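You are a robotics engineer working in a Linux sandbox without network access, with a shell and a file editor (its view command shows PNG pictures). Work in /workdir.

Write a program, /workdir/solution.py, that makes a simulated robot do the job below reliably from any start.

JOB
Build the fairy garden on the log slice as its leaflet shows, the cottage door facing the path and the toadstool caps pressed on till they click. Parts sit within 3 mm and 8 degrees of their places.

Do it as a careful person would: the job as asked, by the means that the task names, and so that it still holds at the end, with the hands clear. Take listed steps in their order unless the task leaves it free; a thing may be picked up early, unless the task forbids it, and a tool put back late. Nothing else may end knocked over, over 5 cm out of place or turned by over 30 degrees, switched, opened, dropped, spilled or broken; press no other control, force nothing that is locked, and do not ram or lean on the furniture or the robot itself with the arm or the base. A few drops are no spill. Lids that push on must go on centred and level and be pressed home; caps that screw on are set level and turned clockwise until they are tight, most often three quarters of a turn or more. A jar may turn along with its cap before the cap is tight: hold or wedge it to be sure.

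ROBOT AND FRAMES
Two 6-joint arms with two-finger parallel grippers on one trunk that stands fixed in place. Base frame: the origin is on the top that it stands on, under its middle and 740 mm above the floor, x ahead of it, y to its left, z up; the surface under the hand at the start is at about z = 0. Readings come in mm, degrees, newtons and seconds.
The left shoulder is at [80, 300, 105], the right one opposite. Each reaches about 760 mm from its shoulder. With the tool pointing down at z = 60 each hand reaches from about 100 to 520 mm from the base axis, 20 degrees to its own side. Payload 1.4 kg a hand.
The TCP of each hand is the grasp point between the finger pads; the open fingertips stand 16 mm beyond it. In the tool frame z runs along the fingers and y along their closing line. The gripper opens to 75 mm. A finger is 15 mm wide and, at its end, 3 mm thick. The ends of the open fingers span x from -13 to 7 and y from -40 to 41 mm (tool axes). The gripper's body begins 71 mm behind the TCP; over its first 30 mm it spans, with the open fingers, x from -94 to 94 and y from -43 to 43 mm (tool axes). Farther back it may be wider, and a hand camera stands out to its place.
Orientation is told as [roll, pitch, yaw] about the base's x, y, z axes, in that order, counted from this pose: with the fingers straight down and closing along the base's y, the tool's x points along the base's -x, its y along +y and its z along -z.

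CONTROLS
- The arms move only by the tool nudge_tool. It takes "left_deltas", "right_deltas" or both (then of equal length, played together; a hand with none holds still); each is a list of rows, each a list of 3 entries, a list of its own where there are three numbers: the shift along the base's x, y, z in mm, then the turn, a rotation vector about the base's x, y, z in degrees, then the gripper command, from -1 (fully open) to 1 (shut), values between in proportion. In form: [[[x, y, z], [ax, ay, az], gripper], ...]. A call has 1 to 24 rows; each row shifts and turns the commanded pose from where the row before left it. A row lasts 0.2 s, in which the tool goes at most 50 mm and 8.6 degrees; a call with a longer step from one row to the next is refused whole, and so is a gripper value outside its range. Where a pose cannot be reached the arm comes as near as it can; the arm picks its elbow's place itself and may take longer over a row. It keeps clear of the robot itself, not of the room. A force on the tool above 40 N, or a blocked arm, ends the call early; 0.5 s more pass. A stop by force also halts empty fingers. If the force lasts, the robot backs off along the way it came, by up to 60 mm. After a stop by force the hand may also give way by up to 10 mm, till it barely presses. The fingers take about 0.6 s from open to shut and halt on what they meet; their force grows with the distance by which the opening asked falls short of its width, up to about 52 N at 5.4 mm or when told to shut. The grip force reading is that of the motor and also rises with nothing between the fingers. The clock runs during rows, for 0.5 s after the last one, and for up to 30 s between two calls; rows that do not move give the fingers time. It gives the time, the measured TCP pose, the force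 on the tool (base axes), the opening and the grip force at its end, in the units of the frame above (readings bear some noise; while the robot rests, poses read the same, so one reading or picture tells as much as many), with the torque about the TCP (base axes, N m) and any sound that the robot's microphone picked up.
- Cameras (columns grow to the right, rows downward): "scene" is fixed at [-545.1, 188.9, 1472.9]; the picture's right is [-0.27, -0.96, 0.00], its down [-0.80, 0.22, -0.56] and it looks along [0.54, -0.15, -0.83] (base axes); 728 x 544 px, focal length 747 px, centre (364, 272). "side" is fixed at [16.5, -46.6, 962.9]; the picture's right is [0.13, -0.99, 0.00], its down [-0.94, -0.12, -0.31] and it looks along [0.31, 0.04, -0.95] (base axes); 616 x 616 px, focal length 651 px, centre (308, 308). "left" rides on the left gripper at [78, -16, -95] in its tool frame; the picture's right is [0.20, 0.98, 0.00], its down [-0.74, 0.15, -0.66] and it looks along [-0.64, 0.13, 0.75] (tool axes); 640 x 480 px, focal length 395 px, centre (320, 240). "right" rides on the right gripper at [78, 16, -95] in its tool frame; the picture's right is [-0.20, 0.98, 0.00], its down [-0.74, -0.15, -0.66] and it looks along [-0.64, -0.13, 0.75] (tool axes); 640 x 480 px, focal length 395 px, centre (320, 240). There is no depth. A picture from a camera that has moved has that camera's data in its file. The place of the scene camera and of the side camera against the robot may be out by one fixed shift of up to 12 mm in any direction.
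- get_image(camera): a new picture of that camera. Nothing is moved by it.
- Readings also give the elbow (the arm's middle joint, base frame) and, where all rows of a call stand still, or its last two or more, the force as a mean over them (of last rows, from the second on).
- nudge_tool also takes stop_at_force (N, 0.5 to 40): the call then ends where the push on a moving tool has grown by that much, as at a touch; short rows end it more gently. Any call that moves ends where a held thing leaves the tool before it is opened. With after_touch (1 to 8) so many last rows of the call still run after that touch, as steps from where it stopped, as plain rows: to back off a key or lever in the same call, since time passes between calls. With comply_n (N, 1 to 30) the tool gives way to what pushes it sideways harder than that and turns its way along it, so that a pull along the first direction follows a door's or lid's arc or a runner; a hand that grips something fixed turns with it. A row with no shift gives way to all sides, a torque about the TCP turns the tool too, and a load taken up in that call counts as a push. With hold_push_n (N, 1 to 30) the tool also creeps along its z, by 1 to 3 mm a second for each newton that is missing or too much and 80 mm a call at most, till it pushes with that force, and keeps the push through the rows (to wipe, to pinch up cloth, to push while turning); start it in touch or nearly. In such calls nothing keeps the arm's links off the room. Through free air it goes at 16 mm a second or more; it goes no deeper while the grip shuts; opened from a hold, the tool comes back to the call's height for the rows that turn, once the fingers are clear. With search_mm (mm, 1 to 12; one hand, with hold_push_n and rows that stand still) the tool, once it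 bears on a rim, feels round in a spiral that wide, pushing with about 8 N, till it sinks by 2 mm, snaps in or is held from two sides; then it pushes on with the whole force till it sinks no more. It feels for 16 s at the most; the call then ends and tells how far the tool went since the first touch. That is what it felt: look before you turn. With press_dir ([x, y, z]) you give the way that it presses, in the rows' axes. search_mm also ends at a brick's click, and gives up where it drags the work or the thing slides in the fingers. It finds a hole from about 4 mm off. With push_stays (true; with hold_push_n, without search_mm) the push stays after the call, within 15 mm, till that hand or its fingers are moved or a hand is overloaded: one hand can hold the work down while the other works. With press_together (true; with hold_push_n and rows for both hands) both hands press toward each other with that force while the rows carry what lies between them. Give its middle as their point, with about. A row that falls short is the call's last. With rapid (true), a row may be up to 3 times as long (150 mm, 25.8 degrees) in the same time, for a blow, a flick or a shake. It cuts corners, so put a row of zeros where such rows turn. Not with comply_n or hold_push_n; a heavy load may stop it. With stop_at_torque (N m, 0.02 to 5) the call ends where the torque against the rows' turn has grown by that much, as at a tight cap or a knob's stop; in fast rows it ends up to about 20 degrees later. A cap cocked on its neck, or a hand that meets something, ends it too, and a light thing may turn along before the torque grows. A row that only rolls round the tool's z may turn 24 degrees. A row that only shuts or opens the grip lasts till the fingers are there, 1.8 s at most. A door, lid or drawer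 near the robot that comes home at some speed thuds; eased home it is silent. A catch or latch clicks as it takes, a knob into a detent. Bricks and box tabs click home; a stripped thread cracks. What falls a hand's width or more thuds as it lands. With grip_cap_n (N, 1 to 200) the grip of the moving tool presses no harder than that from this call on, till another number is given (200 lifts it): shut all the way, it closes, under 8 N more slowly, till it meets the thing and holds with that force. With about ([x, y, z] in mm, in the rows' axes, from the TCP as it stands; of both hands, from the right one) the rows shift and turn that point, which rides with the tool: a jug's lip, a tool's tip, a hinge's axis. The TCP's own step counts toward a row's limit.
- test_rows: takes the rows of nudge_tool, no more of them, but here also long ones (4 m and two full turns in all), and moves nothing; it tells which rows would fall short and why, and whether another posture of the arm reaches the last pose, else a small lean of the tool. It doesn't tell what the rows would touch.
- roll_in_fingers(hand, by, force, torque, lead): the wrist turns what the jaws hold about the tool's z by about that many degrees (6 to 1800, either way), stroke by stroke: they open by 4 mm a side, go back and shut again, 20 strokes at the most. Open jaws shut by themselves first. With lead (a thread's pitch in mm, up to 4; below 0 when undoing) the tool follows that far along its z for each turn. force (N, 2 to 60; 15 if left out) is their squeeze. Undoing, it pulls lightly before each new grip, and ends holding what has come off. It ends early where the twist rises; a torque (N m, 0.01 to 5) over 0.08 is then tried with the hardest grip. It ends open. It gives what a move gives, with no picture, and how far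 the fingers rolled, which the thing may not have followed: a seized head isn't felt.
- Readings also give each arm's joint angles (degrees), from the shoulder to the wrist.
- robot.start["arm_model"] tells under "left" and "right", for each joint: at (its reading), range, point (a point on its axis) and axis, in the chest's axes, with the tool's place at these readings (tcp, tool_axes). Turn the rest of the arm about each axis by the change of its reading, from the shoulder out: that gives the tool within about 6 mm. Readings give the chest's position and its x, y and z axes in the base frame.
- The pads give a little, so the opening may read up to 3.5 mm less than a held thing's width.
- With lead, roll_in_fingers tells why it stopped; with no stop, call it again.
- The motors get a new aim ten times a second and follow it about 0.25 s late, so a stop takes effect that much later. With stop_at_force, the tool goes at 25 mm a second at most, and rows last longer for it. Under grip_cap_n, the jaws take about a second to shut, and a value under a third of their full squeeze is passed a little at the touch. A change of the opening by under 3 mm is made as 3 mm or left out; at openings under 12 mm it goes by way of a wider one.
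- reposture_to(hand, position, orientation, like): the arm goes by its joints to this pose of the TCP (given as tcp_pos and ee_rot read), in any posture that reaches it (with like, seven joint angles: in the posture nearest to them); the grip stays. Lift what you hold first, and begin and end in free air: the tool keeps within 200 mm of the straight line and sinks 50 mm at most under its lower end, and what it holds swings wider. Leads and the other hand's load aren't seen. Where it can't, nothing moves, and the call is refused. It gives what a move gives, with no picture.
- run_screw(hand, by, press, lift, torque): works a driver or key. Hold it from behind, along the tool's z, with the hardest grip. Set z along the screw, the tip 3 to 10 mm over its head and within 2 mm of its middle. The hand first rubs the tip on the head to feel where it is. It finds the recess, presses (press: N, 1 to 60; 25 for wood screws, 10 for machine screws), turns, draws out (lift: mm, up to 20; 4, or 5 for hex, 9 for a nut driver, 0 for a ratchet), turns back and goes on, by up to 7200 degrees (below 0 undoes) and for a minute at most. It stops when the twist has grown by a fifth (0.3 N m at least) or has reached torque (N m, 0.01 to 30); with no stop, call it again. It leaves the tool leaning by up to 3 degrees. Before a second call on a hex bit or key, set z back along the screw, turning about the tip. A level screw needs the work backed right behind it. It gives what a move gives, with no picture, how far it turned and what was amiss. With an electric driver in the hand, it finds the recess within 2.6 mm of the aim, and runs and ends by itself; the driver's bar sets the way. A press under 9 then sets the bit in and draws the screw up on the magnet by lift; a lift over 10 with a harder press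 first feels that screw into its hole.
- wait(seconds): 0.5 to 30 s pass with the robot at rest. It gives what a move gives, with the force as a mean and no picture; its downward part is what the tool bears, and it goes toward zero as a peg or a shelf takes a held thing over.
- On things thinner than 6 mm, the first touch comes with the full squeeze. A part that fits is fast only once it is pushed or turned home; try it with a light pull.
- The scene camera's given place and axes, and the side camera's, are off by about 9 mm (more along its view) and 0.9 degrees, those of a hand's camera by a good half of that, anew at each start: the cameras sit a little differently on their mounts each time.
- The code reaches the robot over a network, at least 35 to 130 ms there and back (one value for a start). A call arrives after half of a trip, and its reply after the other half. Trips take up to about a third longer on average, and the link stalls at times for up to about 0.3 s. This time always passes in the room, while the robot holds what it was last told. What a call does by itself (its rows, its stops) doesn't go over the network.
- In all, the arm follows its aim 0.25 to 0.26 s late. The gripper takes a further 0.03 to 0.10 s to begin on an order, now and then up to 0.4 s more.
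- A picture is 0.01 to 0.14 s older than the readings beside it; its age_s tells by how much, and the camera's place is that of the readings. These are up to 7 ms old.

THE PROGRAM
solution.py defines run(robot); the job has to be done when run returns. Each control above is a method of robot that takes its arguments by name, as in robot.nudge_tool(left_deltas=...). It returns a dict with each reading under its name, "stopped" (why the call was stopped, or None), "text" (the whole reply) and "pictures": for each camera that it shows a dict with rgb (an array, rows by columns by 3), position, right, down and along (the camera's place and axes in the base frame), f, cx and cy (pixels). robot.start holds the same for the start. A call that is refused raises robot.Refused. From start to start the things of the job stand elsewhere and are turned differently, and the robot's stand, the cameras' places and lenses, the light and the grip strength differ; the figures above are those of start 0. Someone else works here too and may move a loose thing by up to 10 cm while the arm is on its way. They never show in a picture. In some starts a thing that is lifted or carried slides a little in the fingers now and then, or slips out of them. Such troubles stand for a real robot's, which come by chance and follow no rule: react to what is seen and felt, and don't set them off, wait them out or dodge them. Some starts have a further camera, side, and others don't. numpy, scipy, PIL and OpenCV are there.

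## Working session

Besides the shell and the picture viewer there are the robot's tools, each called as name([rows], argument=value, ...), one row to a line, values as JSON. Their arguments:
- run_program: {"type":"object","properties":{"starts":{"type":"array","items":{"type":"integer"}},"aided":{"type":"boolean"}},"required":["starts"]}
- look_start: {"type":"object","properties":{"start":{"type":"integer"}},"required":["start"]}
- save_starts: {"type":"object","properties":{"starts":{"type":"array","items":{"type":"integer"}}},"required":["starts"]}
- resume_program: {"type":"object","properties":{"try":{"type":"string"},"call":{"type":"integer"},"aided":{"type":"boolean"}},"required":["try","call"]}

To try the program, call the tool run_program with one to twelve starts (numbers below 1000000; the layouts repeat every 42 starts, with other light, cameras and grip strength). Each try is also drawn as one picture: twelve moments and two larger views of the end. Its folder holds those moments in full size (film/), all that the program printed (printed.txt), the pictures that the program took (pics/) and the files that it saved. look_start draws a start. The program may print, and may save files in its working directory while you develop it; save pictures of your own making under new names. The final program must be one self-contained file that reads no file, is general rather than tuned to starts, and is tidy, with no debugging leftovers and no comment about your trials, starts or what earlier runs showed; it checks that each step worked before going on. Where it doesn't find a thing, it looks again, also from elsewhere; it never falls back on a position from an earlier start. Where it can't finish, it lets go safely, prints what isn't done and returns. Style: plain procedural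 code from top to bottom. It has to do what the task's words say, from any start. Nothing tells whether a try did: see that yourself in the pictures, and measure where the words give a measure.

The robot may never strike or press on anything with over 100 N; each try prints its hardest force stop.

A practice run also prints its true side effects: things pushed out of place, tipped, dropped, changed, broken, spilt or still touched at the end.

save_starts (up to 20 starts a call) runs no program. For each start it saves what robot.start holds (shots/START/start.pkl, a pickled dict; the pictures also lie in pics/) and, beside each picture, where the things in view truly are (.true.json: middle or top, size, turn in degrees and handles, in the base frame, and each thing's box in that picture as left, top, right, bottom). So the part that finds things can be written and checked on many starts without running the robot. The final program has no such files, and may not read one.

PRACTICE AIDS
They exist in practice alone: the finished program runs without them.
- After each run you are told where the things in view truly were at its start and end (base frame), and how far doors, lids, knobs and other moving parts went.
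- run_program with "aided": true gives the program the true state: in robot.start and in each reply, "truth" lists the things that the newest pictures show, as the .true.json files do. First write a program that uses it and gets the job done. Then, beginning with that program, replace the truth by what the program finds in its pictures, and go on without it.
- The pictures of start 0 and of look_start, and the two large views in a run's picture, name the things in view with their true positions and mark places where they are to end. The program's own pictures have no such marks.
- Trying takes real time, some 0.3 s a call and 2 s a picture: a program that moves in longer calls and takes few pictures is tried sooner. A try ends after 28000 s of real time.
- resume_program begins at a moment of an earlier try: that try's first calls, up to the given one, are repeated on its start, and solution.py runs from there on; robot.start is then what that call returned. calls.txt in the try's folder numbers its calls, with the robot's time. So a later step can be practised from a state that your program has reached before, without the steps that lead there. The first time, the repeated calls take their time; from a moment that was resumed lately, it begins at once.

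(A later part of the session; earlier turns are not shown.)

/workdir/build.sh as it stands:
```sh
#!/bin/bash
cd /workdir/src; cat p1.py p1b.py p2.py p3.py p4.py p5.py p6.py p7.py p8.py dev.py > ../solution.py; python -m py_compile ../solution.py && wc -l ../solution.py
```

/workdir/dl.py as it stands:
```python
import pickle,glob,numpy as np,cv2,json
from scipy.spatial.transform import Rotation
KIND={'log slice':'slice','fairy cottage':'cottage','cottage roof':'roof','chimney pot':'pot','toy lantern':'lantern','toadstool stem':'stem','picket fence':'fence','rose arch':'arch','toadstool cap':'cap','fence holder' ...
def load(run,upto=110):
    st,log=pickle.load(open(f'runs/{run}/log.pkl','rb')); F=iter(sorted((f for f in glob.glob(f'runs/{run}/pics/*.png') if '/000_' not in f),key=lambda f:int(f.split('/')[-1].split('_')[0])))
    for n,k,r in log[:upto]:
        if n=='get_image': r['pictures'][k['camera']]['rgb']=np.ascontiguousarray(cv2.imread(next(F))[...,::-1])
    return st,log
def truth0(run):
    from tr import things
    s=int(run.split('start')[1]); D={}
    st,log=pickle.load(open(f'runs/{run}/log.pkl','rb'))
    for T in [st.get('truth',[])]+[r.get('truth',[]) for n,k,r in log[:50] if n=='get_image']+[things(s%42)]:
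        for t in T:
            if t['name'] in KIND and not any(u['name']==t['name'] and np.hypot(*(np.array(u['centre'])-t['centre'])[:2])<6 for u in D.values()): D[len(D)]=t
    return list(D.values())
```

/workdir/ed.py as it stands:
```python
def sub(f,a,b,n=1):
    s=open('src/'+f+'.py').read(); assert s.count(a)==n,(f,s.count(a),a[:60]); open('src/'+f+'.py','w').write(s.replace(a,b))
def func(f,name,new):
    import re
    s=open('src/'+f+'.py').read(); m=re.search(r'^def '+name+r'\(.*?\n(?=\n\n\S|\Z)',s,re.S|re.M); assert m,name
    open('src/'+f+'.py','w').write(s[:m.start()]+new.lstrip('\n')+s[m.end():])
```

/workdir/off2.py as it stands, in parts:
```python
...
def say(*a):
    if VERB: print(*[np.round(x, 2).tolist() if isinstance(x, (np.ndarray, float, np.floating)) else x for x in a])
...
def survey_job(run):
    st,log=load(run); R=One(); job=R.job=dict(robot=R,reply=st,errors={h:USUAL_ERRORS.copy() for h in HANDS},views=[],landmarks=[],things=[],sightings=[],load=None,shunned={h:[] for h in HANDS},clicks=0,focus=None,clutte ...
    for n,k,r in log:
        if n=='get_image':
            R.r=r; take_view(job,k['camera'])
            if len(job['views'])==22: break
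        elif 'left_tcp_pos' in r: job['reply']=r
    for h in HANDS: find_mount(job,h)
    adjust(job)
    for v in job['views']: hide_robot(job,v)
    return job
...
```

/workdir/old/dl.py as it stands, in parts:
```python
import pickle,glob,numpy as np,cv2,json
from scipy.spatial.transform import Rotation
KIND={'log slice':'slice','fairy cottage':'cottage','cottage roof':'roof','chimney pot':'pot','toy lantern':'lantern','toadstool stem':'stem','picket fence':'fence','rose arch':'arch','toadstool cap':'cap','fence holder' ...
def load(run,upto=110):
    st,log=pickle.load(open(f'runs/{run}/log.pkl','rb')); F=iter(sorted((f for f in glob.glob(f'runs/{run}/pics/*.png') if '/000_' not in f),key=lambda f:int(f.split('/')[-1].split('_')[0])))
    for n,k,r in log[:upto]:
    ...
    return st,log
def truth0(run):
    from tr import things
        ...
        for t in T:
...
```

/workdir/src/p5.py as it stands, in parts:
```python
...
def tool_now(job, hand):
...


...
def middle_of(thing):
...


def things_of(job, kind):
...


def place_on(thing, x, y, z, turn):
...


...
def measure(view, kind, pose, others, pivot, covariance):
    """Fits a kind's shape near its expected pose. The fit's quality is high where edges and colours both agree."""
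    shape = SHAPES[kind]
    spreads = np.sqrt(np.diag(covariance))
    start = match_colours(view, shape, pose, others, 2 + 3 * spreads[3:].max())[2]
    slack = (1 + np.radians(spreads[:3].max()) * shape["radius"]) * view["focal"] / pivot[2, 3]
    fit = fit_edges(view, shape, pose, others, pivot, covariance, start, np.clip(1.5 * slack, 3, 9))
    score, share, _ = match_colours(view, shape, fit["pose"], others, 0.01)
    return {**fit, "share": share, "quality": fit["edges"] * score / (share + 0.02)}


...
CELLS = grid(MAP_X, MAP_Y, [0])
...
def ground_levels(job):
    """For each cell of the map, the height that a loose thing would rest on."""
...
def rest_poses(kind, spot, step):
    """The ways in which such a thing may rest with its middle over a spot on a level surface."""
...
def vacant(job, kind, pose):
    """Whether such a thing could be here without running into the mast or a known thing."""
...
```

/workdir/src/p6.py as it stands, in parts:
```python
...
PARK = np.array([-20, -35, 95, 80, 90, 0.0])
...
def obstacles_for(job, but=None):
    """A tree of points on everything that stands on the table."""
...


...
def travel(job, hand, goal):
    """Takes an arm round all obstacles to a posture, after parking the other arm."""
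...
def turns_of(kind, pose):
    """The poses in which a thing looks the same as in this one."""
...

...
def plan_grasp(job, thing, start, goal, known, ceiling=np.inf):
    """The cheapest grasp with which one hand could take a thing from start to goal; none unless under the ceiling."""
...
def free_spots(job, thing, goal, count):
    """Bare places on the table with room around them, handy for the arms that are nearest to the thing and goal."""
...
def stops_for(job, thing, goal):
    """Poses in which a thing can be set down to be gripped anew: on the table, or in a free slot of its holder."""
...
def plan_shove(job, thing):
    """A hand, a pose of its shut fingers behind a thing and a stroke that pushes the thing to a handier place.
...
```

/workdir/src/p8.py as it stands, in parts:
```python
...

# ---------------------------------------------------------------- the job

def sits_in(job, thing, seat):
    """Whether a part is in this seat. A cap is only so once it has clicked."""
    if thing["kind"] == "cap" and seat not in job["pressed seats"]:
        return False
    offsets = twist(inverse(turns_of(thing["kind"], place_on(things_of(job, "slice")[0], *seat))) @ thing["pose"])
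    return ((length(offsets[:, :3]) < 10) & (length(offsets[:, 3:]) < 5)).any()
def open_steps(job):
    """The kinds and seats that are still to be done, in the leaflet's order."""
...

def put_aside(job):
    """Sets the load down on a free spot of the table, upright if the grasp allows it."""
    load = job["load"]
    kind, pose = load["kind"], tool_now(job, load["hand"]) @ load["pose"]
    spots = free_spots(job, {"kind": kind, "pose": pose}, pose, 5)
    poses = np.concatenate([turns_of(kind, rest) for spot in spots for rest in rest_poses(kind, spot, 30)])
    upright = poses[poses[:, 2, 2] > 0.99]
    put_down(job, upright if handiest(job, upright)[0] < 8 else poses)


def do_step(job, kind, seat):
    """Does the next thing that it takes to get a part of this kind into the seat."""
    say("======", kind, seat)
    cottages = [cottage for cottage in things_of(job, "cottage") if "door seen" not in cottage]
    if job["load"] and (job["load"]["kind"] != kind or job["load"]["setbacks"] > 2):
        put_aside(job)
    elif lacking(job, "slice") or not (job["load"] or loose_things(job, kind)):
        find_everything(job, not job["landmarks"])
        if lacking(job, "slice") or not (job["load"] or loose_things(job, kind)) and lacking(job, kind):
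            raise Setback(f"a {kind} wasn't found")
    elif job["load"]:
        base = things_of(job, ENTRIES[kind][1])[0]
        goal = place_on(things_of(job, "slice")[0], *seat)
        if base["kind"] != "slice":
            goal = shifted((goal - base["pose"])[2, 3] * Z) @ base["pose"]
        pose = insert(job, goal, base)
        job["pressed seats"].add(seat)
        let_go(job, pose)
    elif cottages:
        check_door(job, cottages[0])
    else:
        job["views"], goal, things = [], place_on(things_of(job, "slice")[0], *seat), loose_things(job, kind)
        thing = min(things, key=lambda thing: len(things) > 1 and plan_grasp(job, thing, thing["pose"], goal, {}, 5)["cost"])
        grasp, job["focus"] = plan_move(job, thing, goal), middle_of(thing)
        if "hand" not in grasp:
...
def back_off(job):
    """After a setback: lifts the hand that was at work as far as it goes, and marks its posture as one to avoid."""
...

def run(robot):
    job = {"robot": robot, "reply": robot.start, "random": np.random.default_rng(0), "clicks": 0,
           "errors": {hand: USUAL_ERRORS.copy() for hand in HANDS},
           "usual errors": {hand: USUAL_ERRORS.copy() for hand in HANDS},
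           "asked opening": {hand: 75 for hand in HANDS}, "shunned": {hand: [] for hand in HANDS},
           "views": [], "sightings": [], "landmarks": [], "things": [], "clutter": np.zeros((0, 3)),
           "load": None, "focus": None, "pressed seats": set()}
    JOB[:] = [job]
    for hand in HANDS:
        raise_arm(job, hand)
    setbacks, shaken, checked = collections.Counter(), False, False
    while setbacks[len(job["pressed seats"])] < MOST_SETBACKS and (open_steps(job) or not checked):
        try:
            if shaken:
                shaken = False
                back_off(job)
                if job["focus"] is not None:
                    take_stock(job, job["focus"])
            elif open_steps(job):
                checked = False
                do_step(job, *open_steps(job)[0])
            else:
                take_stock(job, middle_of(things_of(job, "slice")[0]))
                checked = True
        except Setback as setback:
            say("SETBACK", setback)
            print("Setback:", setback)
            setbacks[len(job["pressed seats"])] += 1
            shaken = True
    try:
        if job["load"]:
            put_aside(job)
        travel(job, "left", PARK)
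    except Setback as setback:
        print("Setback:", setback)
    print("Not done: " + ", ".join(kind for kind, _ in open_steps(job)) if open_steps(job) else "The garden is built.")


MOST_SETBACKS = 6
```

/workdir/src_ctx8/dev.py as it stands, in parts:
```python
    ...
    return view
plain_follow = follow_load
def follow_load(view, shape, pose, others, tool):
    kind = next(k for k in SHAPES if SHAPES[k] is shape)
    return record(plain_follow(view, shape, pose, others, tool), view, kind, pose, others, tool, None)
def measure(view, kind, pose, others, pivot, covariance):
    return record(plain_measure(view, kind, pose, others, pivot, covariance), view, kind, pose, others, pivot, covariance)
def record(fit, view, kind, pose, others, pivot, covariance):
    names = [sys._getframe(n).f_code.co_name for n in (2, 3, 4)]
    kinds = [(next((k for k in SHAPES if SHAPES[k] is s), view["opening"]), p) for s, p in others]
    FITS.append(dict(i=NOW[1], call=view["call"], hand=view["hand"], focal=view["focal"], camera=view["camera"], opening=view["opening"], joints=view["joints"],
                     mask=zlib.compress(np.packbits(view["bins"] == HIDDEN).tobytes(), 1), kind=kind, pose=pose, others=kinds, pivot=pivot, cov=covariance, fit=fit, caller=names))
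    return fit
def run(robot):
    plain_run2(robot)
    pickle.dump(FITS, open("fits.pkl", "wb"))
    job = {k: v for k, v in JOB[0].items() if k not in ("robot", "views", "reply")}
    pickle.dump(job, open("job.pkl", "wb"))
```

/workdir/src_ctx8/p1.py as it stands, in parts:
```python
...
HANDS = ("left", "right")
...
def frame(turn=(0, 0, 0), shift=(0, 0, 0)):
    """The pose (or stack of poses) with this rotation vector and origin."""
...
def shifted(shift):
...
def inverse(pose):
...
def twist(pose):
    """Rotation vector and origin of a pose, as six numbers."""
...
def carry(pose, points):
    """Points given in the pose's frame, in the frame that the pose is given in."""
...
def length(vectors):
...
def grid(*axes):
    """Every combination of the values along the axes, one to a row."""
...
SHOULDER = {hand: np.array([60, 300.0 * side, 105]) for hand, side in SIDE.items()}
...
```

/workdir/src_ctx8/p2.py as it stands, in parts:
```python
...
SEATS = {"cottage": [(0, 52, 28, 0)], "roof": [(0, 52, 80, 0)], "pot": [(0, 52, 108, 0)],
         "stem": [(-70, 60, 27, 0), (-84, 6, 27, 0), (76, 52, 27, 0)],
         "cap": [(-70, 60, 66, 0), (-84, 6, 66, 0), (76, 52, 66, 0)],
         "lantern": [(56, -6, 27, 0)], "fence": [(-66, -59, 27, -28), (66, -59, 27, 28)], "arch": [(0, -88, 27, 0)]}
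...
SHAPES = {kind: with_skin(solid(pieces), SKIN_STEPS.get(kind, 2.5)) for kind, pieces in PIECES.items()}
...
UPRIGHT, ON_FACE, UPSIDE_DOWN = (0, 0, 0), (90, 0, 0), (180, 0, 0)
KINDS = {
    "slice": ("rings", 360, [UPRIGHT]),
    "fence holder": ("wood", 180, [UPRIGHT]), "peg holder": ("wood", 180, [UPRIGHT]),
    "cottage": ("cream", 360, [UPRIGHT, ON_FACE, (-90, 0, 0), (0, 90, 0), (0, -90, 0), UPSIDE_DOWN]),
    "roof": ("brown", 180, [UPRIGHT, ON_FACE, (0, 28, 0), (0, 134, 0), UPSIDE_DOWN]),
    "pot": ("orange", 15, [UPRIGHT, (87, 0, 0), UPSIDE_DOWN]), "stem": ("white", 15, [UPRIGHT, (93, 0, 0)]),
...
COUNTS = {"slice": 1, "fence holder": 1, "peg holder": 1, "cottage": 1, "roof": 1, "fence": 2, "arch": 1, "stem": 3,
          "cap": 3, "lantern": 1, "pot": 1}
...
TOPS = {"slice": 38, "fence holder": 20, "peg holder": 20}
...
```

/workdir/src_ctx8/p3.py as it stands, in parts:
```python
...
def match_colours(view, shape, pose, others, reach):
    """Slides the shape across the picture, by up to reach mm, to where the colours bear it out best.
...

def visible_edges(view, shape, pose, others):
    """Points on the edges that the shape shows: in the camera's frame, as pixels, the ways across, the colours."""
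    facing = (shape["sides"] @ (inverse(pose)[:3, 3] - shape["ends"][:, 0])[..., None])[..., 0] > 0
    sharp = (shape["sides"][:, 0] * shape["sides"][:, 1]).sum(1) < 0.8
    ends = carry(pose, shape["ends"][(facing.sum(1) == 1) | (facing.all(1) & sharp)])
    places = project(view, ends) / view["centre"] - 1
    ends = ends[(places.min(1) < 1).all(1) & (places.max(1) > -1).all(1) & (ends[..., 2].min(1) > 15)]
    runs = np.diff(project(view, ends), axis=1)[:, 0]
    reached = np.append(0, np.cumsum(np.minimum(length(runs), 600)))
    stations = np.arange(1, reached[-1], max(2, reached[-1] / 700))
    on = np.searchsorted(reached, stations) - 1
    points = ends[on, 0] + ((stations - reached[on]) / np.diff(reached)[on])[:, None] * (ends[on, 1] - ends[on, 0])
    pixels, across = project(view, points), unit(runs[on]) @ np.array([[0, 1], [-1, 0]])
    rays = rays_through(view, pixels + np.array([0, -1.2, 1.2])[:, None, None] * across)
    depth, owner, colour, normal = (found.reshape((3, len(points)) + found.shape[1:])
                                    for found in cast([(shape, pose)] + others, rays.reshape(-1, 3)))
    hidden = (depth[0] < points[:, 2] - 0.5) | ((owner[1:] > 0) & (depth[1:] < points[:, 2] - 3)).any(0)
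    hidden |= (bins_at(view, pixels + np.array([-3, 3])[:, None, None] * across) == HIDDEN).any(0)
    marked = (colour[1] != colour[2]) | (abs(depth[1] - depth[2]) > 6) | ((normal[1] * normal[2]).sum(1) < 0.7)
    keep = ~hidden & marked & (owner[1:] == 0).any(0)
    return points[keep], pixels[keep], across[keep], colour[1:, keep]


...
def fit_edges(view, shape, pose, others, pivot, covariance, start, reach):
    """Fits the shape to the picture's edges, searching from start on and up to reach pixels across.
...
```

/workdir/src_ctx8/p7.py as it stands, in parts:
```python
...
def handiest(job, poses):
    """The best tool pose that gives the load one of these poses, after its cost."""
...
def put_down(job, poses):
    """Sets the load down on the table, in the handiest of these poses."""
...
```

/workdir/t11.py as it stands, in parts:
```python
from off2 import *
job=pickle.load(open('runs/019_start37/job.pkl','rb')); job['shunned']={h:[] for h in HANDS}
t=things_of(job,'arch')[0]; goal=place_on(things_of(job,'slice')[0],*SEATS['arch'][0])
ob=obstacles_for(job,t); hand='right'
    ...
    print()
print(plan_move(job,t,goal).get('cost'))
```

```bash
cd /workdir && python - <<'E'
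from ed import *
sub('p5','''    score, share, _ = match_colours(view, shape, fit["pose"], others, 0.01)
    return {**fit, "share": share, "quality": fit["edges"] * score / (share + 0.02)}
''','''    agreement, share = colours_agree(view, shape, fit["pose"], others)
    return {**fit, "share": share, "quality": fit["edges"] * agreement}
''')
sub('p3','''def visible_edges(''','''def colours_agree(view, shape, pose, others):
    """How well the colours bear out the part of a shape that is in sight, and that part's share."""
    score, share, _ = match_colours(view, shape, pose, others, 0.01)
    return score / (share + 0.02), share


def visible_edges(''')
func('p7','follow_load','''
def follow_load(view, shape, pose, others, tool):
    """Finds the load's pose in a view by its edges. It may have slid or swung far, if the colours say so too."""
    def refit(turn, slide, spread, reach, bonus):
        start = tool @ frame(turn * Y, slide * np.array([0.6, 0, 0.8])) @ inverse(tool) @ pose
        covariance = np.diag(spread * np.array([0.2, 1, 0.2, 1, 0.2, 1])) ** 2
        fit = fit_edges(view, shape, start, others, tool, covariance, start, reach)
        return {**fit, "mark": fit["edges"] + bonus}

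    fits = [refit(0, 0, 0.001, 2, 0.05), refit(0, 0, 1, 3.5, 0), refit(0, 0, 1.5, 8, -0.02)]
    best = max(fits, key=lambda fit: fit["mark"])
    say("follow", np.array([fit["edges"] for fit in fits]))
    if max(fit["edges"] for fit in fits) > 0.6:
        return best
    fits = [best] + [refit(turn, slide, 4, 8, -0.12) for turn, slide in grid((-14, 0, 14), (-4, 0, 4, 8))]
    return max(fits, key=lambda fit: fit["mark"] + colours_agree(view, shape, fit["pose"], others)[0])
''')
func('p6','plan_move','''
def plan_move(job, thing, goal, most_stops=2):
    """A grasp that takes a thing to the goal or, where that is awkward, to a stop from which it goes better."""
    known, useful = {}, []
    best = plan_grasp(job, thing, thing["pose"], goal, known)
    total = best["cost"] - 3
    for stop in stops_for(job, thing, goal) if total > 1.5 else []:
        second = plan_grasp(job, thing, stop, goal, known, total - 1)
        if "hand" in second:
            useful.append(({**second, "start": stop}))
            first = plan_grasp(job, thing, thing["pose"], stop, known, total - second["cost"])
            if "hand" in first:
                best, total = first, first["cost"] + second["cost"] - 1
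    for second in sorted(useful, key=lambda grasp: grasp["cost"])[:3] if most_stops > 1 else []:
        if "hand" not in best:
            best = plan_move(job, thing, second["start"], most_stops - 1)
    return best
''')
func('p8','put_aside','''
def put_aside(job):
    """Sets the load down on a free spot of the table: upright if it can stand and the grasp allows it, or else lying.

    What can't be laid down as it is held is stood up all the same, and left to tip over."""
    load = job["load"]
    kind, pose = load["kind"], tool_now(job, load["hand"]) @ load["pose"]
    spots = list(free_spots(job, {"kind": kind, "pose": pose}, pose, 5))
    resting = np.concatenate([turns_of(kind, rest) for spot in spots for rest in rest_poses(kind, spot, 30)])
    upright = np.concatenate([frame(np.outer(range(0, 360, 30), Z), spot) for spot in spots])
    stands = UPRIGHT in KINDS[kind][2] and handiest(job, upright)[0] < 8
    put_down(job, upright if stands or handiest(job, resting)[0] == np.inf else resting)
''')
sub('p8','''    try:
        if job["load"]:
            put_aside(job)
        travel(job, "left", PARK)
    except Setback as setback:
        print("Setback:", setback)
    print(''','''    clear_hands(job)
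    print(''')
sub('p8','''def run(robot):''','''def clear_hands(job):
    """Sets down what is still held and parks the arms."""
    for _ in range(4):
        try:
            if job["load"]:
                put_aside(job)
            travel(job, "left", PARK)
            return
        except Setback as setback:
            print("Setback:", setback)
            back_off(job)


def run(robot):''')
sub('p8','MOST_SETBACKS = 6','MOST_SETBACKS = 9')
E
./build.sh
cat > t12.py <<'E'
"""t12.py seed kinds count: drops parts at random and plays the planner through"""
from off2 import *
import off2; off2.VERB=False
rng=np.random.default_rng(int(sys.argv[1])); kinds=sys.argv[2].split(',')
runs=[d for d in glob.glob('runs/01[89]_start*')+glob.glob('runs/02[1-9]_start*') if os.path.exists(d+'/job.pkl') and 'is built' in open(d+'/printed.txt').read()]
order=list(SEATS)
for n in range(int(sys.argv[3])):
    d=runs[rng.integers(len(runs))]; job=pickle.load(open(d+'/job.pkl','rb')); job['shunned']={h:[] for h in HANDS}; job['random']=rng
    C=job['clutter']; job['clutter']=C[(C[:,0]>=0)|(C[:,2]<60)]
    kind=kinds[n%len(kinds)]; sl=things_of(job,'slice')[0]; i=rng.integers(len(SEATS[kind]))
    first={k:[t for t in job['landmarks'] if t['kind']==k and not any(length(middle_of(t)-middle_of({'kind':k,'pose':place_on(sl,*s)}))<8 for s in SEATS[k])][:COUNTS[k]] for k in SEATS}
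    things=[t for t in job['things'] if t['kind'] in TOPS]
    for k in order:
        for j,s in enumerate(SEATS[k]):
            if (order.index(k),j)<(order.index(kind),i): things.append({'kind':k,'pose':place_on(sl,*s)})
            elif (k,j)!=(kind,i) and j<len(first[k]): things.append(first[k][j])
    job['things']=things; goal=place_on(sl,*SEATS[kind][i]); org=middle_of(first[kind][min(i,len(first[kind])-1)])
    levels=ground_levels(job)
    for _ in range(500):
        p=org+(goal[:3,3]-org)*rng.uniform(0,1)**2+rng.normal(0,35,3); p[2]=0
        p[2]=levels[length(CELLS-p).argmin()]
        R=rest_poses(kind,p,7); 
        pose=R[rng.integers(len(R))]
        if rng.random()<.5: R=[r for r in R if r[2,2]>.99] or R; pose=R[rng.integers(len(R))]
        sk=carry(pose,SHAPES[kind]['skin']); ob=obstacles_for(job)
        if ob.query(sk[sk[:,2]>p[2]+4])[0].min()>2.5 and vacant(job,kind,pose) and min(length((p-s)[:2]) for s in SHOULDER.values())>120: break
    t={'kind':kind,'pose':pose}; job['things'].append(t); out=[]; t0=time.time(); start=(middle_of(t).round().tolist(),twist(pose)[:3].round().tolist())
    for move in range(6):
        g=plan_move(job,t,goal)
        if 'hand' not in g:
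            try: h,tool,stroke=plan_shove(job,t); t['pose']=shifted(stroke*(1,1,0))@t['pose']; out.append('shove'); continue
            except Setback: out.append('STUCK'); break
        out.append('%s%.0f'%(g['hand'][0],g['cost']))
        if g['goal'] is goal: break
        t['pose']=g['goal']
    else: out.append('ENDLESS')
    print(n,d[5:],kind,i,start,'ground',p[2],out,'%.0fs'%(time.time()-t0),flush=True)
    if out[-1] in('STUCK','ENDLESS'): t['pose']=pose; pickle.dump((job,t,goal),open(f'v/stuck_{sys.argv[1]}_{n}.pkl','wb'))
E
python t11.py | tail -1
(timeout 500 python t12.py 1 arch,fence 40 > a.log 2>&1 &) ; timeout 500 python t12.py 2 cottage,roof,pot,stem,cap,lantern 60 > b.log 2>&1; sleep 20; cat a.log b.log
```

```text
1921 ../solution.py
1.8881053233418434
0 019_start33 arch 0 ([344.0, -258.0, 25.0], [86.0, 33.0, 33.0]) ground 20.0 ['r2', 'l5'] 4s
1 019_start33 fence 1 ([299.0, -4.0, 41.0], [56.0, -87.0, -87.0]) ground 38.0 ['r6', 'r2'] 2s
2 018_start21 arch 0 ([486.0, 123.0, 5.0], [79.0, -51.0, -51.0]) ground 0.0 ['STUCK'] 20s
3 019_start32 fence 1 ([253.0, -551.0, 3.0], [75.0, 60.0, 60.0]) ground 0.0 ['r2', 'r6'] 2s
4 019_start31 arch 0 ([455.0, -498.0, 25.0], [26.0, 113.0, 113.0]) ground 20.0 ['r2', 'r5', 'r1'] 6s
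5 018_start22 fence 0 ([391.0, -432.0, 23.0], [71.0, -67.0, -67.0]) ground 20.0 ['r6'] 1s
6 018_start1 arch 0 ([180.0, -68.0, 25.0], [86.0, -30.0, -30.0]) ground 20.0 ['r11', 'l0'] 4s
7 019_start33 fence 1 ([279.0, -226.0, 23.0], [48.0, 95.0, 95.0]) ground 20.0 ['r2', 'l2', 'l6'] 8s
8 019_start25 arch 0 ([400.0, -290.0, 5.0], [85.0, -35.0, -35.0]) ground 0.0 ['shove', 'r9', 'r5', 'r1'] 20s
9 018_start21 fence 0 ([405.0, 118.0, 41.0], [10.0, -123.0, -123.0]) ground 38.0 ['l3', 'l8', 'l2'] 11s
10 018_start34 arch 0 ([215.0, 18.0, 43.0], [20.0, 117.0, 117.0]) ground 38.0 ['l6'] 1s
11 018_start24 fence 0 ([327.0, 103.0, 41.0], [88.0, 22.0, 22.0]) ground 38.0 ['l6', 'r6', 'l1'] 8s
12 018_start13 arch 0 ([389.0, -338.0, 5.0], [23.0, -115.0, -115.0]) ground 0.0 ['r2', 'r6'] 3s
13 018_start22 fence 0 ([282.0, -124.0, 41.0], [79.0, -51.0, -51.0]) ground 38.0 ['r6'] 1s
14 019_start31 arch 0 ([385.0, -456.0, 25.0], [64.0, -77.0, -77.0]) ground 20.0 ['r2', 'r5', 'r1'] 5s
15 018_start18 fence 1 ([343.0, -372.0, 23.0], [78.0, 54.0, 54.0]) ground 20.0 ['r2', 'r6'] 3s
16 018_start27 arch 0 ([340.0, -371.0, 25.0], [88.0, -24.0, -24.0]) ground 20.0 ['r5'] 1s
17 018_start18 fence 1 ([356.0, -380.0, 23.0], [90.0, 11.0, 11.0]) ground 20.0 ['r8'] 1s
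18 019_start36 arch 0 ([328.0, -318.0, 5.0], [69.0, 70.0, 70.0]) ground 0.0 ['shove', 'r2', 'r7'] 15s
19 018_start17 fence 1 ([180.0, -29.0, 23.0], [72.0, 65.0, 65.0]) ground 20.0 ['r2', 'l10'] 6s
20 019_start31 arch 0 ([366.0, -463.0, 25.0], [10.0, -123.0, -123.0]) ground 20.0 ['r2', 'r6', 'r1'] 5s
21 019_start36 fence 0 ([403.0, -309.0, 3.0], [65.0, 75.0, 75.0]) ground 0.0 ['shove', 'r3', 'r6'] 19s
22 019_start32 arch 0 ([373.0, -553.0, 25.0], [35.0, -106.0, -106.0]) ground 20.0 ['r7', 'r1'] 2s
23 018_start17 fence 1 ([408.0, 176.0, 41.0], [79.0, -51.0, -51.0]) ground 38.0 ['l2', 'l7'] 5s
24 018_start1 arch 0 ([208.0, -141.0, 25.0], [43.0, 100.0, 100.0]) ground 20.0 ['l4', 'r7', 'l0'] 11s
25 018_start16 fence 0 ([310.0, -246.0, 23.0], [23.0, -115.0, -115.0]) ground 20.0 ['r7'] 1s
26 018_start30 arch 0 ([341.0, -25.0, 5.0], [86.0, 33.0, 33.0]) ground 0.0 ['l5', 'l5'] 4s
27 018_start16 fence 0 ([328.0, -264.0, 23.0], [86.0, -30.0, -30.0]) ground 20.0 ['r6'] 1s
28 019_start32 arch 0 ([359.0, -540.0, 25.0], [86.0, -30.0, -30.0]) ground 20.0 ['r6', 'r1'] 1s
29 019_start28 fence 0 ([329.0, -270.0, 23.0], [83.0, -41.0, -41.0]) ground 20.0 ['r2', 'r6', 'r0'] 7s
30 018_start21 arch 0 ([402.0, -10.0, 25.0], [78.0, 54.0, 54.0]) ground 20.0 ['l2', 'l5', 'r6'] 14s
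31 018_start24 fence 0 ([262.0, -6.0, 3.0], [90.0, -2.0, -2.0]) ground 0.0 ['l2', 'l6'] 4s
32 018_start30 arch 0 ([258.0, -81.0, 25.0], [56.0, -87.0, -87.0]) ground 20.0 ['r6', 'l1'] 1s
33 019_start31 fence 0 ([376.0, -497.0, 23.0], [10.0, -123.0, -123.0]) ground 20.0 ['r3', 'r5'] 3s
34 018_start27 arch 0 ([311.0, -389.0, 25.0], [67.0, -72.0, -72.0]) ground 20.0 ['r6'] 1s
35 019_start36 fence 0 ([322.0, -256.0, 41.0], [74.0, -62.0, -62.0]) ground 38.0 ['r6'] 1s
36 019_start25 arch 0 ([438.0, -420.0, 25.0], [13.0, 121.0, 121.0]) ground 20.0 ['r3', 'r6', 'r1'] 8s
37 018_start1 fence 0 ([334.0, 146.0, 41.0], [51.0, -92.0, -92.0]) ground 38.0 ['l6'] 1s
38 018_start17 arch 0 ([216.0, -11.0, 25.0], [90.0, -8.0, -8.0]) ground 20.0 ['r5', 'l1'] 2s
39 018_start24 fence 0 ([377.0, -83.0, 3.0], [69.0, 70.0, 70.0]) ground 0.0 ['l4', 'l7'] 5s
0 019_start32 cottage 0 ([199.0, -709.0, 22.0], [23.0, -115.0, -115.0]) ground 0.0 ['r5', 'r1'] 10s
1 019_start29 roof 0 ([104.0, -453.0, 20.0], [90.0, 107.0, -38.0]) ground 0.0 ['shove', 'shove', 'shove', 'shove', 'shove', 'shove', 'ENDLESS'] 133s
2 018_start34 pot 0 ([162.0, 183.0, 37.0], [0.0, 0.0, 7.0]) ground 20.0 ['r1'] 1s
3 018_start13 stem 0 ([199.0, -206.0, 8.0], [2.0, -130.0, -123.0]) ground 0.0 ['r2', 'r8'] 16s
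4 019_start25 cap 0 ([188.0, -52.0, 9.0], [-180.0, -0.0, -0.0]) ground 0.0 ['shove', 'shove', 'shove', 'shove', 'shove', 'shove', 'ENDLESS'] 27s
5 019_start32 lantern 0 ([195.0, 42.0, 8.0], [89.0, 5.0, 6.0]) ground 0.0 ['r5'] 1s
6 019_start32 cottage 0 ([252.0, -605.0, 30.0], [-0.0, -0.0, -143.0]) ground 0.0 ['r0'] 0s
7 019_start33 roof 0 ([413.0, -244.0, 20.0], [-115.0, 88.0, 49.0]) ground 0.0 ['shove', 'STUCK'] 71s
8 018_start24 pot 0 ([374.0, 405.0, 28.0], [45.0, -94.0, -99.0]) ground 20.0 ['l4'] 0s
9 018_start24 stem 2 ([619.0, 280.0, 24.0], [0.0, 0.0, 14.0]) ground 0.0 ['l1'] 0s
10 018_start21 cap 1 ([390.0, 271.0, 48.0], [0.0, 0.0, 14.0]) ground 38.0 ['l1'] 0s
11 018_start1 lantern 0 ([379.0, 318.0, 28.0], [77.0, 54.0, 55.0]) ground 20.0 ['l2', 'l5'] 2s
12 019_start31 cottage 0 ([177.0, -470.0, 30.0], [-0.0, -0.0, -129.0]) ground 0.0 ['r1'] 0s
13 018_start18 roof 0 ([323.0, -508.0, 20.0], [-133.0, 68.0, 56.0]) ground 0.0 ['shove', 'shove', 'shove', 'shove', 'shove', 'shove', 'ENDLESS'] 169s
14 019_start36 pot 0 ([360.0, -123.0, 55.0], [0.0, 0.0, 14.0]) ground 38.0 ['r2'] 1s
15 019_start28 stem 2 ([281.0, 64.0, 62.0], [0.0, 0.0, 14.0]) ground 38.0 ['l1'] 1s
16 019_start33 cap 0 ([144.0, -91.0, 9.0], [-179.0, -22.0, 0.0]) ground 0.0 ['shove', 'shove', 'shove', 'shove', 'shove', 'shove', 'ENDLESS'] 31s
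17 018_start22 lantern 0 ([214.0, 29.0, 8.0], [65.0, 74.0, 76.0]) ground 0.0 ['l5'] 1s
18 018_start16 cottage 0 ([119.0, 97.0, 30.0], [0.0, 0.0, -87.0]) ground 0.0 ['r1'] 0s
19 019_start20 roof 0 ([365.0, -211.0, 57.0], [0.0, 0.0, 112.0]) ground 38.0 ['r1'] 0s
20 018_start27 pot 0 ([328.0, -24.0, 46.0], [56.0, 82.0, 87.0]) ground 38.0 ['l8'] 2s
21 018_start17 stem 2 ([371.0, 394.0, 8.0], [27.0, 116.0, 110.0]) ground 0.0 ['l8'] 2s
```

```bash
cd /workdir && cat > slips.py <<'E'
from off2 import *
for d in sorted(glob.glob('runs/01[5-9]_start*')+glob.glob('runs/02*_start*')):
    if not os.path.exists(d+'/log.pkl'): continue
    st,log=pickle.load(open(d+'/log.pkl','rb')); L=open(d+'/say.txt').read().split('\n')
    for n,l in enumerate(L):
        if 'slipped out' in l:
            i=int(l.split()[0]); kind=l.split()[4]
            h=next(h for h in HANDS if log[i-1][2][h+'_grip_width']<1.5 and (h+'_deltas' in log[i-1][1] or log[i-1][0]=='wait'))  if any(log[i-1][2][h+'_grip_width']<1.5 and (h+'_deltas' in log[i-1][1] or log[i-1][0]=='wait') for h in HANDS) else 'left'
            seen={}
            for e in log[i:i+25]:
                if isinstance(e[2],dict):
                    for u in e[2].get('truth',[]) or []:
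                        if KIND.get(u['name'])==kind: seen[tuple(np.round(np.array(u['centre'])/8))]=(u['centre'],u.get('tilt'))
            print(d[5:],i,kind,log[i-1][2][h+'_tcp_pos'],list(seen.values()))
E
python slips.py; cat b.log | tail -n +23
```

```text
Traceback (most recent call last):
  File "/workdir/slips.py", line 8, in <module>
    h=next(h for h in HANDS if log[i-1][2][h+'_grip_width']<1.5 and (h+'_deltas' in log[i-1][1] or log[i-1][0]=='wait'))  if any(log[i-1][2][h+'_grip_width']<1.5 and (h+'_deltas' in log[i-1][1] or log[i-1][0]=='wait') for h in HANDS) else 'left'
                                                                                                                             ~~~^^^^^^^^^^^^^^^^^^^^^^^^^^^^^^^^^^^^^^^^^^^^^^^^^^^^^^^^^^^^^^^^^^^^^^^^^^^^^^^^^^^^^^^^^^^^^^^^^^^^^^^^^
  File "/workdir/slips.py", line 8, in <genexpr>
    h=next(h for h in HANDS if log[i-1][2][h+'_grip_width']<1.5 and (h+'_deltas' in log[i-1][1] or log[i-1][0]=='wait'))  if any(log[i-1][2][h+'_grip_width']<1.5 and (h+'_deltas' in log[i-1][1] or log[i-1][0]=='wait') for h in HANDS) else 'left'
                                                                                                                                 ~~~~~~~~~~~^^^^^^^^^^^^^^^^^
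KeyError: 'left_grip_width'
```

```bash
cd /workdir && cat > slips.py <<'E'
from off2 import *
for d in sorted(glob.glob('runs/01[5-9]_start*')+glob.glob('runs/02*_start*')):
    if not os.path.exists(d+'/log.pkl'): continue
    st,log=pickle.load(open(d+'/log.pkl','rb')); L=open(d+'/say.txt').read().split('\n')
    for n,l in enumerate(L):
        if 'slipped out' in l:
            i=int(l.split()[0]); kind=l.split()[4]
            r=next(e[2] for e in log[i-1::-1] if isinstance(e[2],dict) and 'left_grip_width' in e[2])
            h=min(HANDS,key=lambda h:r[h+'_grip_width'])
            old=[u['centre'] for e in log[max(0,i-150):i-3] if isinstance(e[2],dict) for u in e[2].get('truth',[]) or [] if KIND.get(u['name'])==kind]
            seen={}
            for e in log[i:i+25]:
                if isinstance(e[2],dict):
                    for u in e[2].get('truth',[]) or []:
                        if KIND.get(u['name'])==kind and all(length(np.subtract(u['centre'],o))>3 for o in old): seen[tuple(np.round(np.array(u['centre'])/8))]=(u['centre'],u.get('tilt'))
            print(d[5:],i,kind,r[h+'_tcp_pos'],list(seen.values())[:3])
E
python slips.py; cat b.log | tail -n +23
```

```text
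017_start1 227 pot [334.6, 22.0, 185.5] []
017_start1 1202 cap [371.8, 113.8, 129.2] []
018_start16 513 roof [337.2, -454.1, 71.0] [([335.0, -441.0, 19.0], 0)]
019_start25 139 roof [281.2, -347.8, 115.7] [([305.0, -363.0, 24.0], 19)]
019_start36 138 roof [175.7, -513.9, 57.7] []
019_start37 538 lantern [262.5, 222.0, 120.3] []
019_start37 695 arch [418.3, -441.6, 104.3] [([390.0, -440.0, 25.0], 90)]
```

```bash
cd /workdir && pkill -f t12.py; python - <<'E'
from ed import *
sub('p8','''    setbacks, shaken, checked = collections.Counter(), False, False
    while setbacks[len(job["pressed seats"])] < MOST_SETBACKS and (open_steps(job) or not checked):
        try:''','''    rounds, shaken, checked = collections.Counter(), False, False
    while rounds[len(job["pressed seats"])] < MOST_ROUNDS and (open_steps(job) or not checked):
        rounds[len(job["pressed seats"])] += 1
        try:''')
sub('p8','''            setbacks[len(job["pressed seats"])] += 1
''','')
sub('p8','''

MOST_SETBACKS = 9
''','')
sub('p8','''# ---------------------------------------------------------------- the job

''','''# ---------------------------------------------------------------- the job

# How many steps, recoveries included, may be spent on one part.
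MOST_ROUNDS = 26


''')
E
./build.sh; tail -30 src/p8.py; python t8.py | tail -15 | cut -c1-250
```

```text
1922 ../solution.py
    job = {"robot": robot, "reply": robot.start, "random": np.random.default_rng(0), "clicks": 0,
           "errors": {hand: USUAL_ERRORS.copy() for hand in HANDS},
           "usual errors": {hand: USUAL_ERRORS.copy() for hand in HANDS},
           "asked opening": {hand: 75 for hand in HANDS}, "shunned": {hand: [] for hand in HANDS},
           "views": [], "sightings": [], "landmarks": [], "things": [], "clutter": np.zeros((0, 3)),
           "load": None, "focus": None, "pressed seats": set()}
    JOB[:] = [job]
    for hand in HANDS:
        raise_arm(job, hand)
    rounds, shaken, checked = collections.Counter(), False, False
    while rounds[len(job["pressed seats"])] < MOST_ROUNDS and (open_steps(job) or not checked):
        rounds[len(job["pressed seats"])] += 1
        try:
            if shaken:
                shaken = False
                back_off(job)
                if job["focus"] is not None:
                    take_stock(job, job["focus"])
            elif open_steps(job):
                checked = False
                do_step(job, *open_steps(job)[0])
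            else:
                take_stock(job, middle_of(things_of(job, "slice")[0]))
                checked = True
        except Setback as setback:
            say("SETBACK", setback)
            print("Setback:", setback)
            shaken = True
    clear_hands(job)
    print("Not done: " + ", ".join(kind for kind, _ in open_steps(job)) if open_steps(job) else "The garden is built.")
0 ['89/-87:cam-15,fB-18', '89/-73:cam-9,fB-18', '89/-60:cam-22,fB-17', '89/-48:cam1,fB-17', '89/-36:fB4,fB-15', '89/-25:fB4,cam-25', '89/-13:fB4,cam-27', '89/-2:fA-2,cam-26', '89/8:fA-9,cam-24', '89/19:link-15,cam-1', '89/30:link-22,fA-1', '88/41:lin
18 ['72/-115:link-15,fB-15', '71/-100:link-18,fB-15', '71/-84:link-18,fB-16', '72/-68:cam-19,fB-17', '74/-52:link-8,fB-18', '78/-36:hand-11,cam-23', '83/-20:fA-11,cam-52', '88/-4:fA-6,cam-59', '93/11:fA-5,cam-32', '98/28:fA-8,fB-6', '102/44:hand-13,f
-9 ['98/-74:cam-22,fB-21', '97/-62:cam-25,fB-18', '96/-51:cam-15,fB-16', '95/-40:cam3,fB-16', '94/-30:fB3,fB-14', '92/-21:fB3,cam-12', '91/-11:fB3,cam-18', '89/-2:fB3,cam-15', '87/6:hand-8,cam-10', '86/16:link-20,fB2', '84/25:link-32,fA-1', '83/35:li
27 ['63/-114:link-37,fB-12', '61/-99:link-43,fB-14', '61/-83:cam-25,fB-17', '64/-64:link-26,fB-19', '69/-45:link-29,cam-19', '77/-25:link-17,cam-45', '87/-5:fA-4,cam-55', '97/15:hand-5,cam-32', '106/35:fA-7,fB-9', '112/55:hand-15,fA-14', '115/74:hand
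-18 ['105/-62:cam-21,fB-21', '104/-52:cam-15,fB-18', '102/-43:cam-3,fB-16', '99/-34:fB3,fB-15', '97/-26:fB3,fB-12', '95/-18:fB3,fB-9', '92/-10:fB3,fB-7', '89/-2:fB3,fB-4', '87/5:link-9,fB-0', '84/13:link-30,fB3', '81/21:link-44,fA0', '79/29:link-42,f
36 ['54/-115:link-43,fB-12', '52/-100:link-43,fB-15', '52/-82:link-34,fB-19', '56/-60:link-37,fB-19', '66/-34:link-38,cam-41', '85/-6:link-7,cam-60', '105/21:hand-5,cam-38', '118/48:hand-6,hand-14', '124/72:fA-9,fA-18', '125/92:fA-0,fA-17', '124/109:
-27 ['111/-51:cam-9,fB-23', '108/-43:cam-2,fB-18', '106/-36:fB4,fB-16', '103/-29:fB4,fB-13', '100/-22:fB4,fB-10', '96/-15:fB4,fB-9', '93/-8:fB4,fB-6', '89/-1:fB4,fB-3', '86/4:link-8,fB1', '82/11:link-31,fB4', '79/18:link-41,fA2', '75/25:link-43,fA-2'
45 ['122/38:fA-0,cam-43', '133/73:link-16,hand-28', '134/96:link-8,hand-21', '132/113:cam-13,fA-19']
-36 ['115/-42:link-15,fB-24', '112/-36:fB4,fB-20', '109/-30:fB4,fB-15', '105/-24:fB4,fB-12', '102/-18:fB4,fB-9', '98/-12:fB4,fB-8', '94/-7:fB4,fB-5', '89/-1:fB4,fB-2', '85/4:hand-8,fB2', '81/9:link-37,fB6', '77/15:link-42,fA3', '73/20:link-43,fA-1', 
54 []
-45 ['118/-34:link-33,fB-25', '115/-29:fB-12,fB-18', '112/-24:fB-12,fB-16', '108/-19:fB-12,fB-10', '103/-14:fB-12,fB-9', '75/12:link-42,fA6', '71/16:link-43,fA1', '54/37:link-45,fA-20', '54/37:link-44,hand-36', '120/-38:fB-12,hand-54', '121/-40:fB-12
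63 []
-54 ['121/-26:link-36,fB-24', '117/-23:fB-29,fB-20', '114/-19:fB-29,fB-13', '52/28:link-40,fA-20', '52/27:link-42,fA-34', '59/19:fA-29,hand-61', '79/2:fB-29,hand-79', '107/-16:fB-29,hand-69', '120/-27:link-39,fB-55', '123/-30:link-37,fB-42', '123/-29
-63 ['123/-19:link-53,fB-25', '119/-17:link-53,fB-17', '50/20:link-52,fA-20', '51/18:link-52,fA-35', '59/12:link-54,hand-60', '80/1:link-56,hand-78', '106/-11:link-55,hand-68', '120/-19:link-53,hand-56', '124/-22:link-52,fB-43', '125/-21:link-52,fB-3
1347 [-30. 560. 265.] [('peg holder', array([191., 334.,  10.])), ('cap', array([ 12., 414.,   9.])), ('lantern', array([192., 419.,  49.]))]
```

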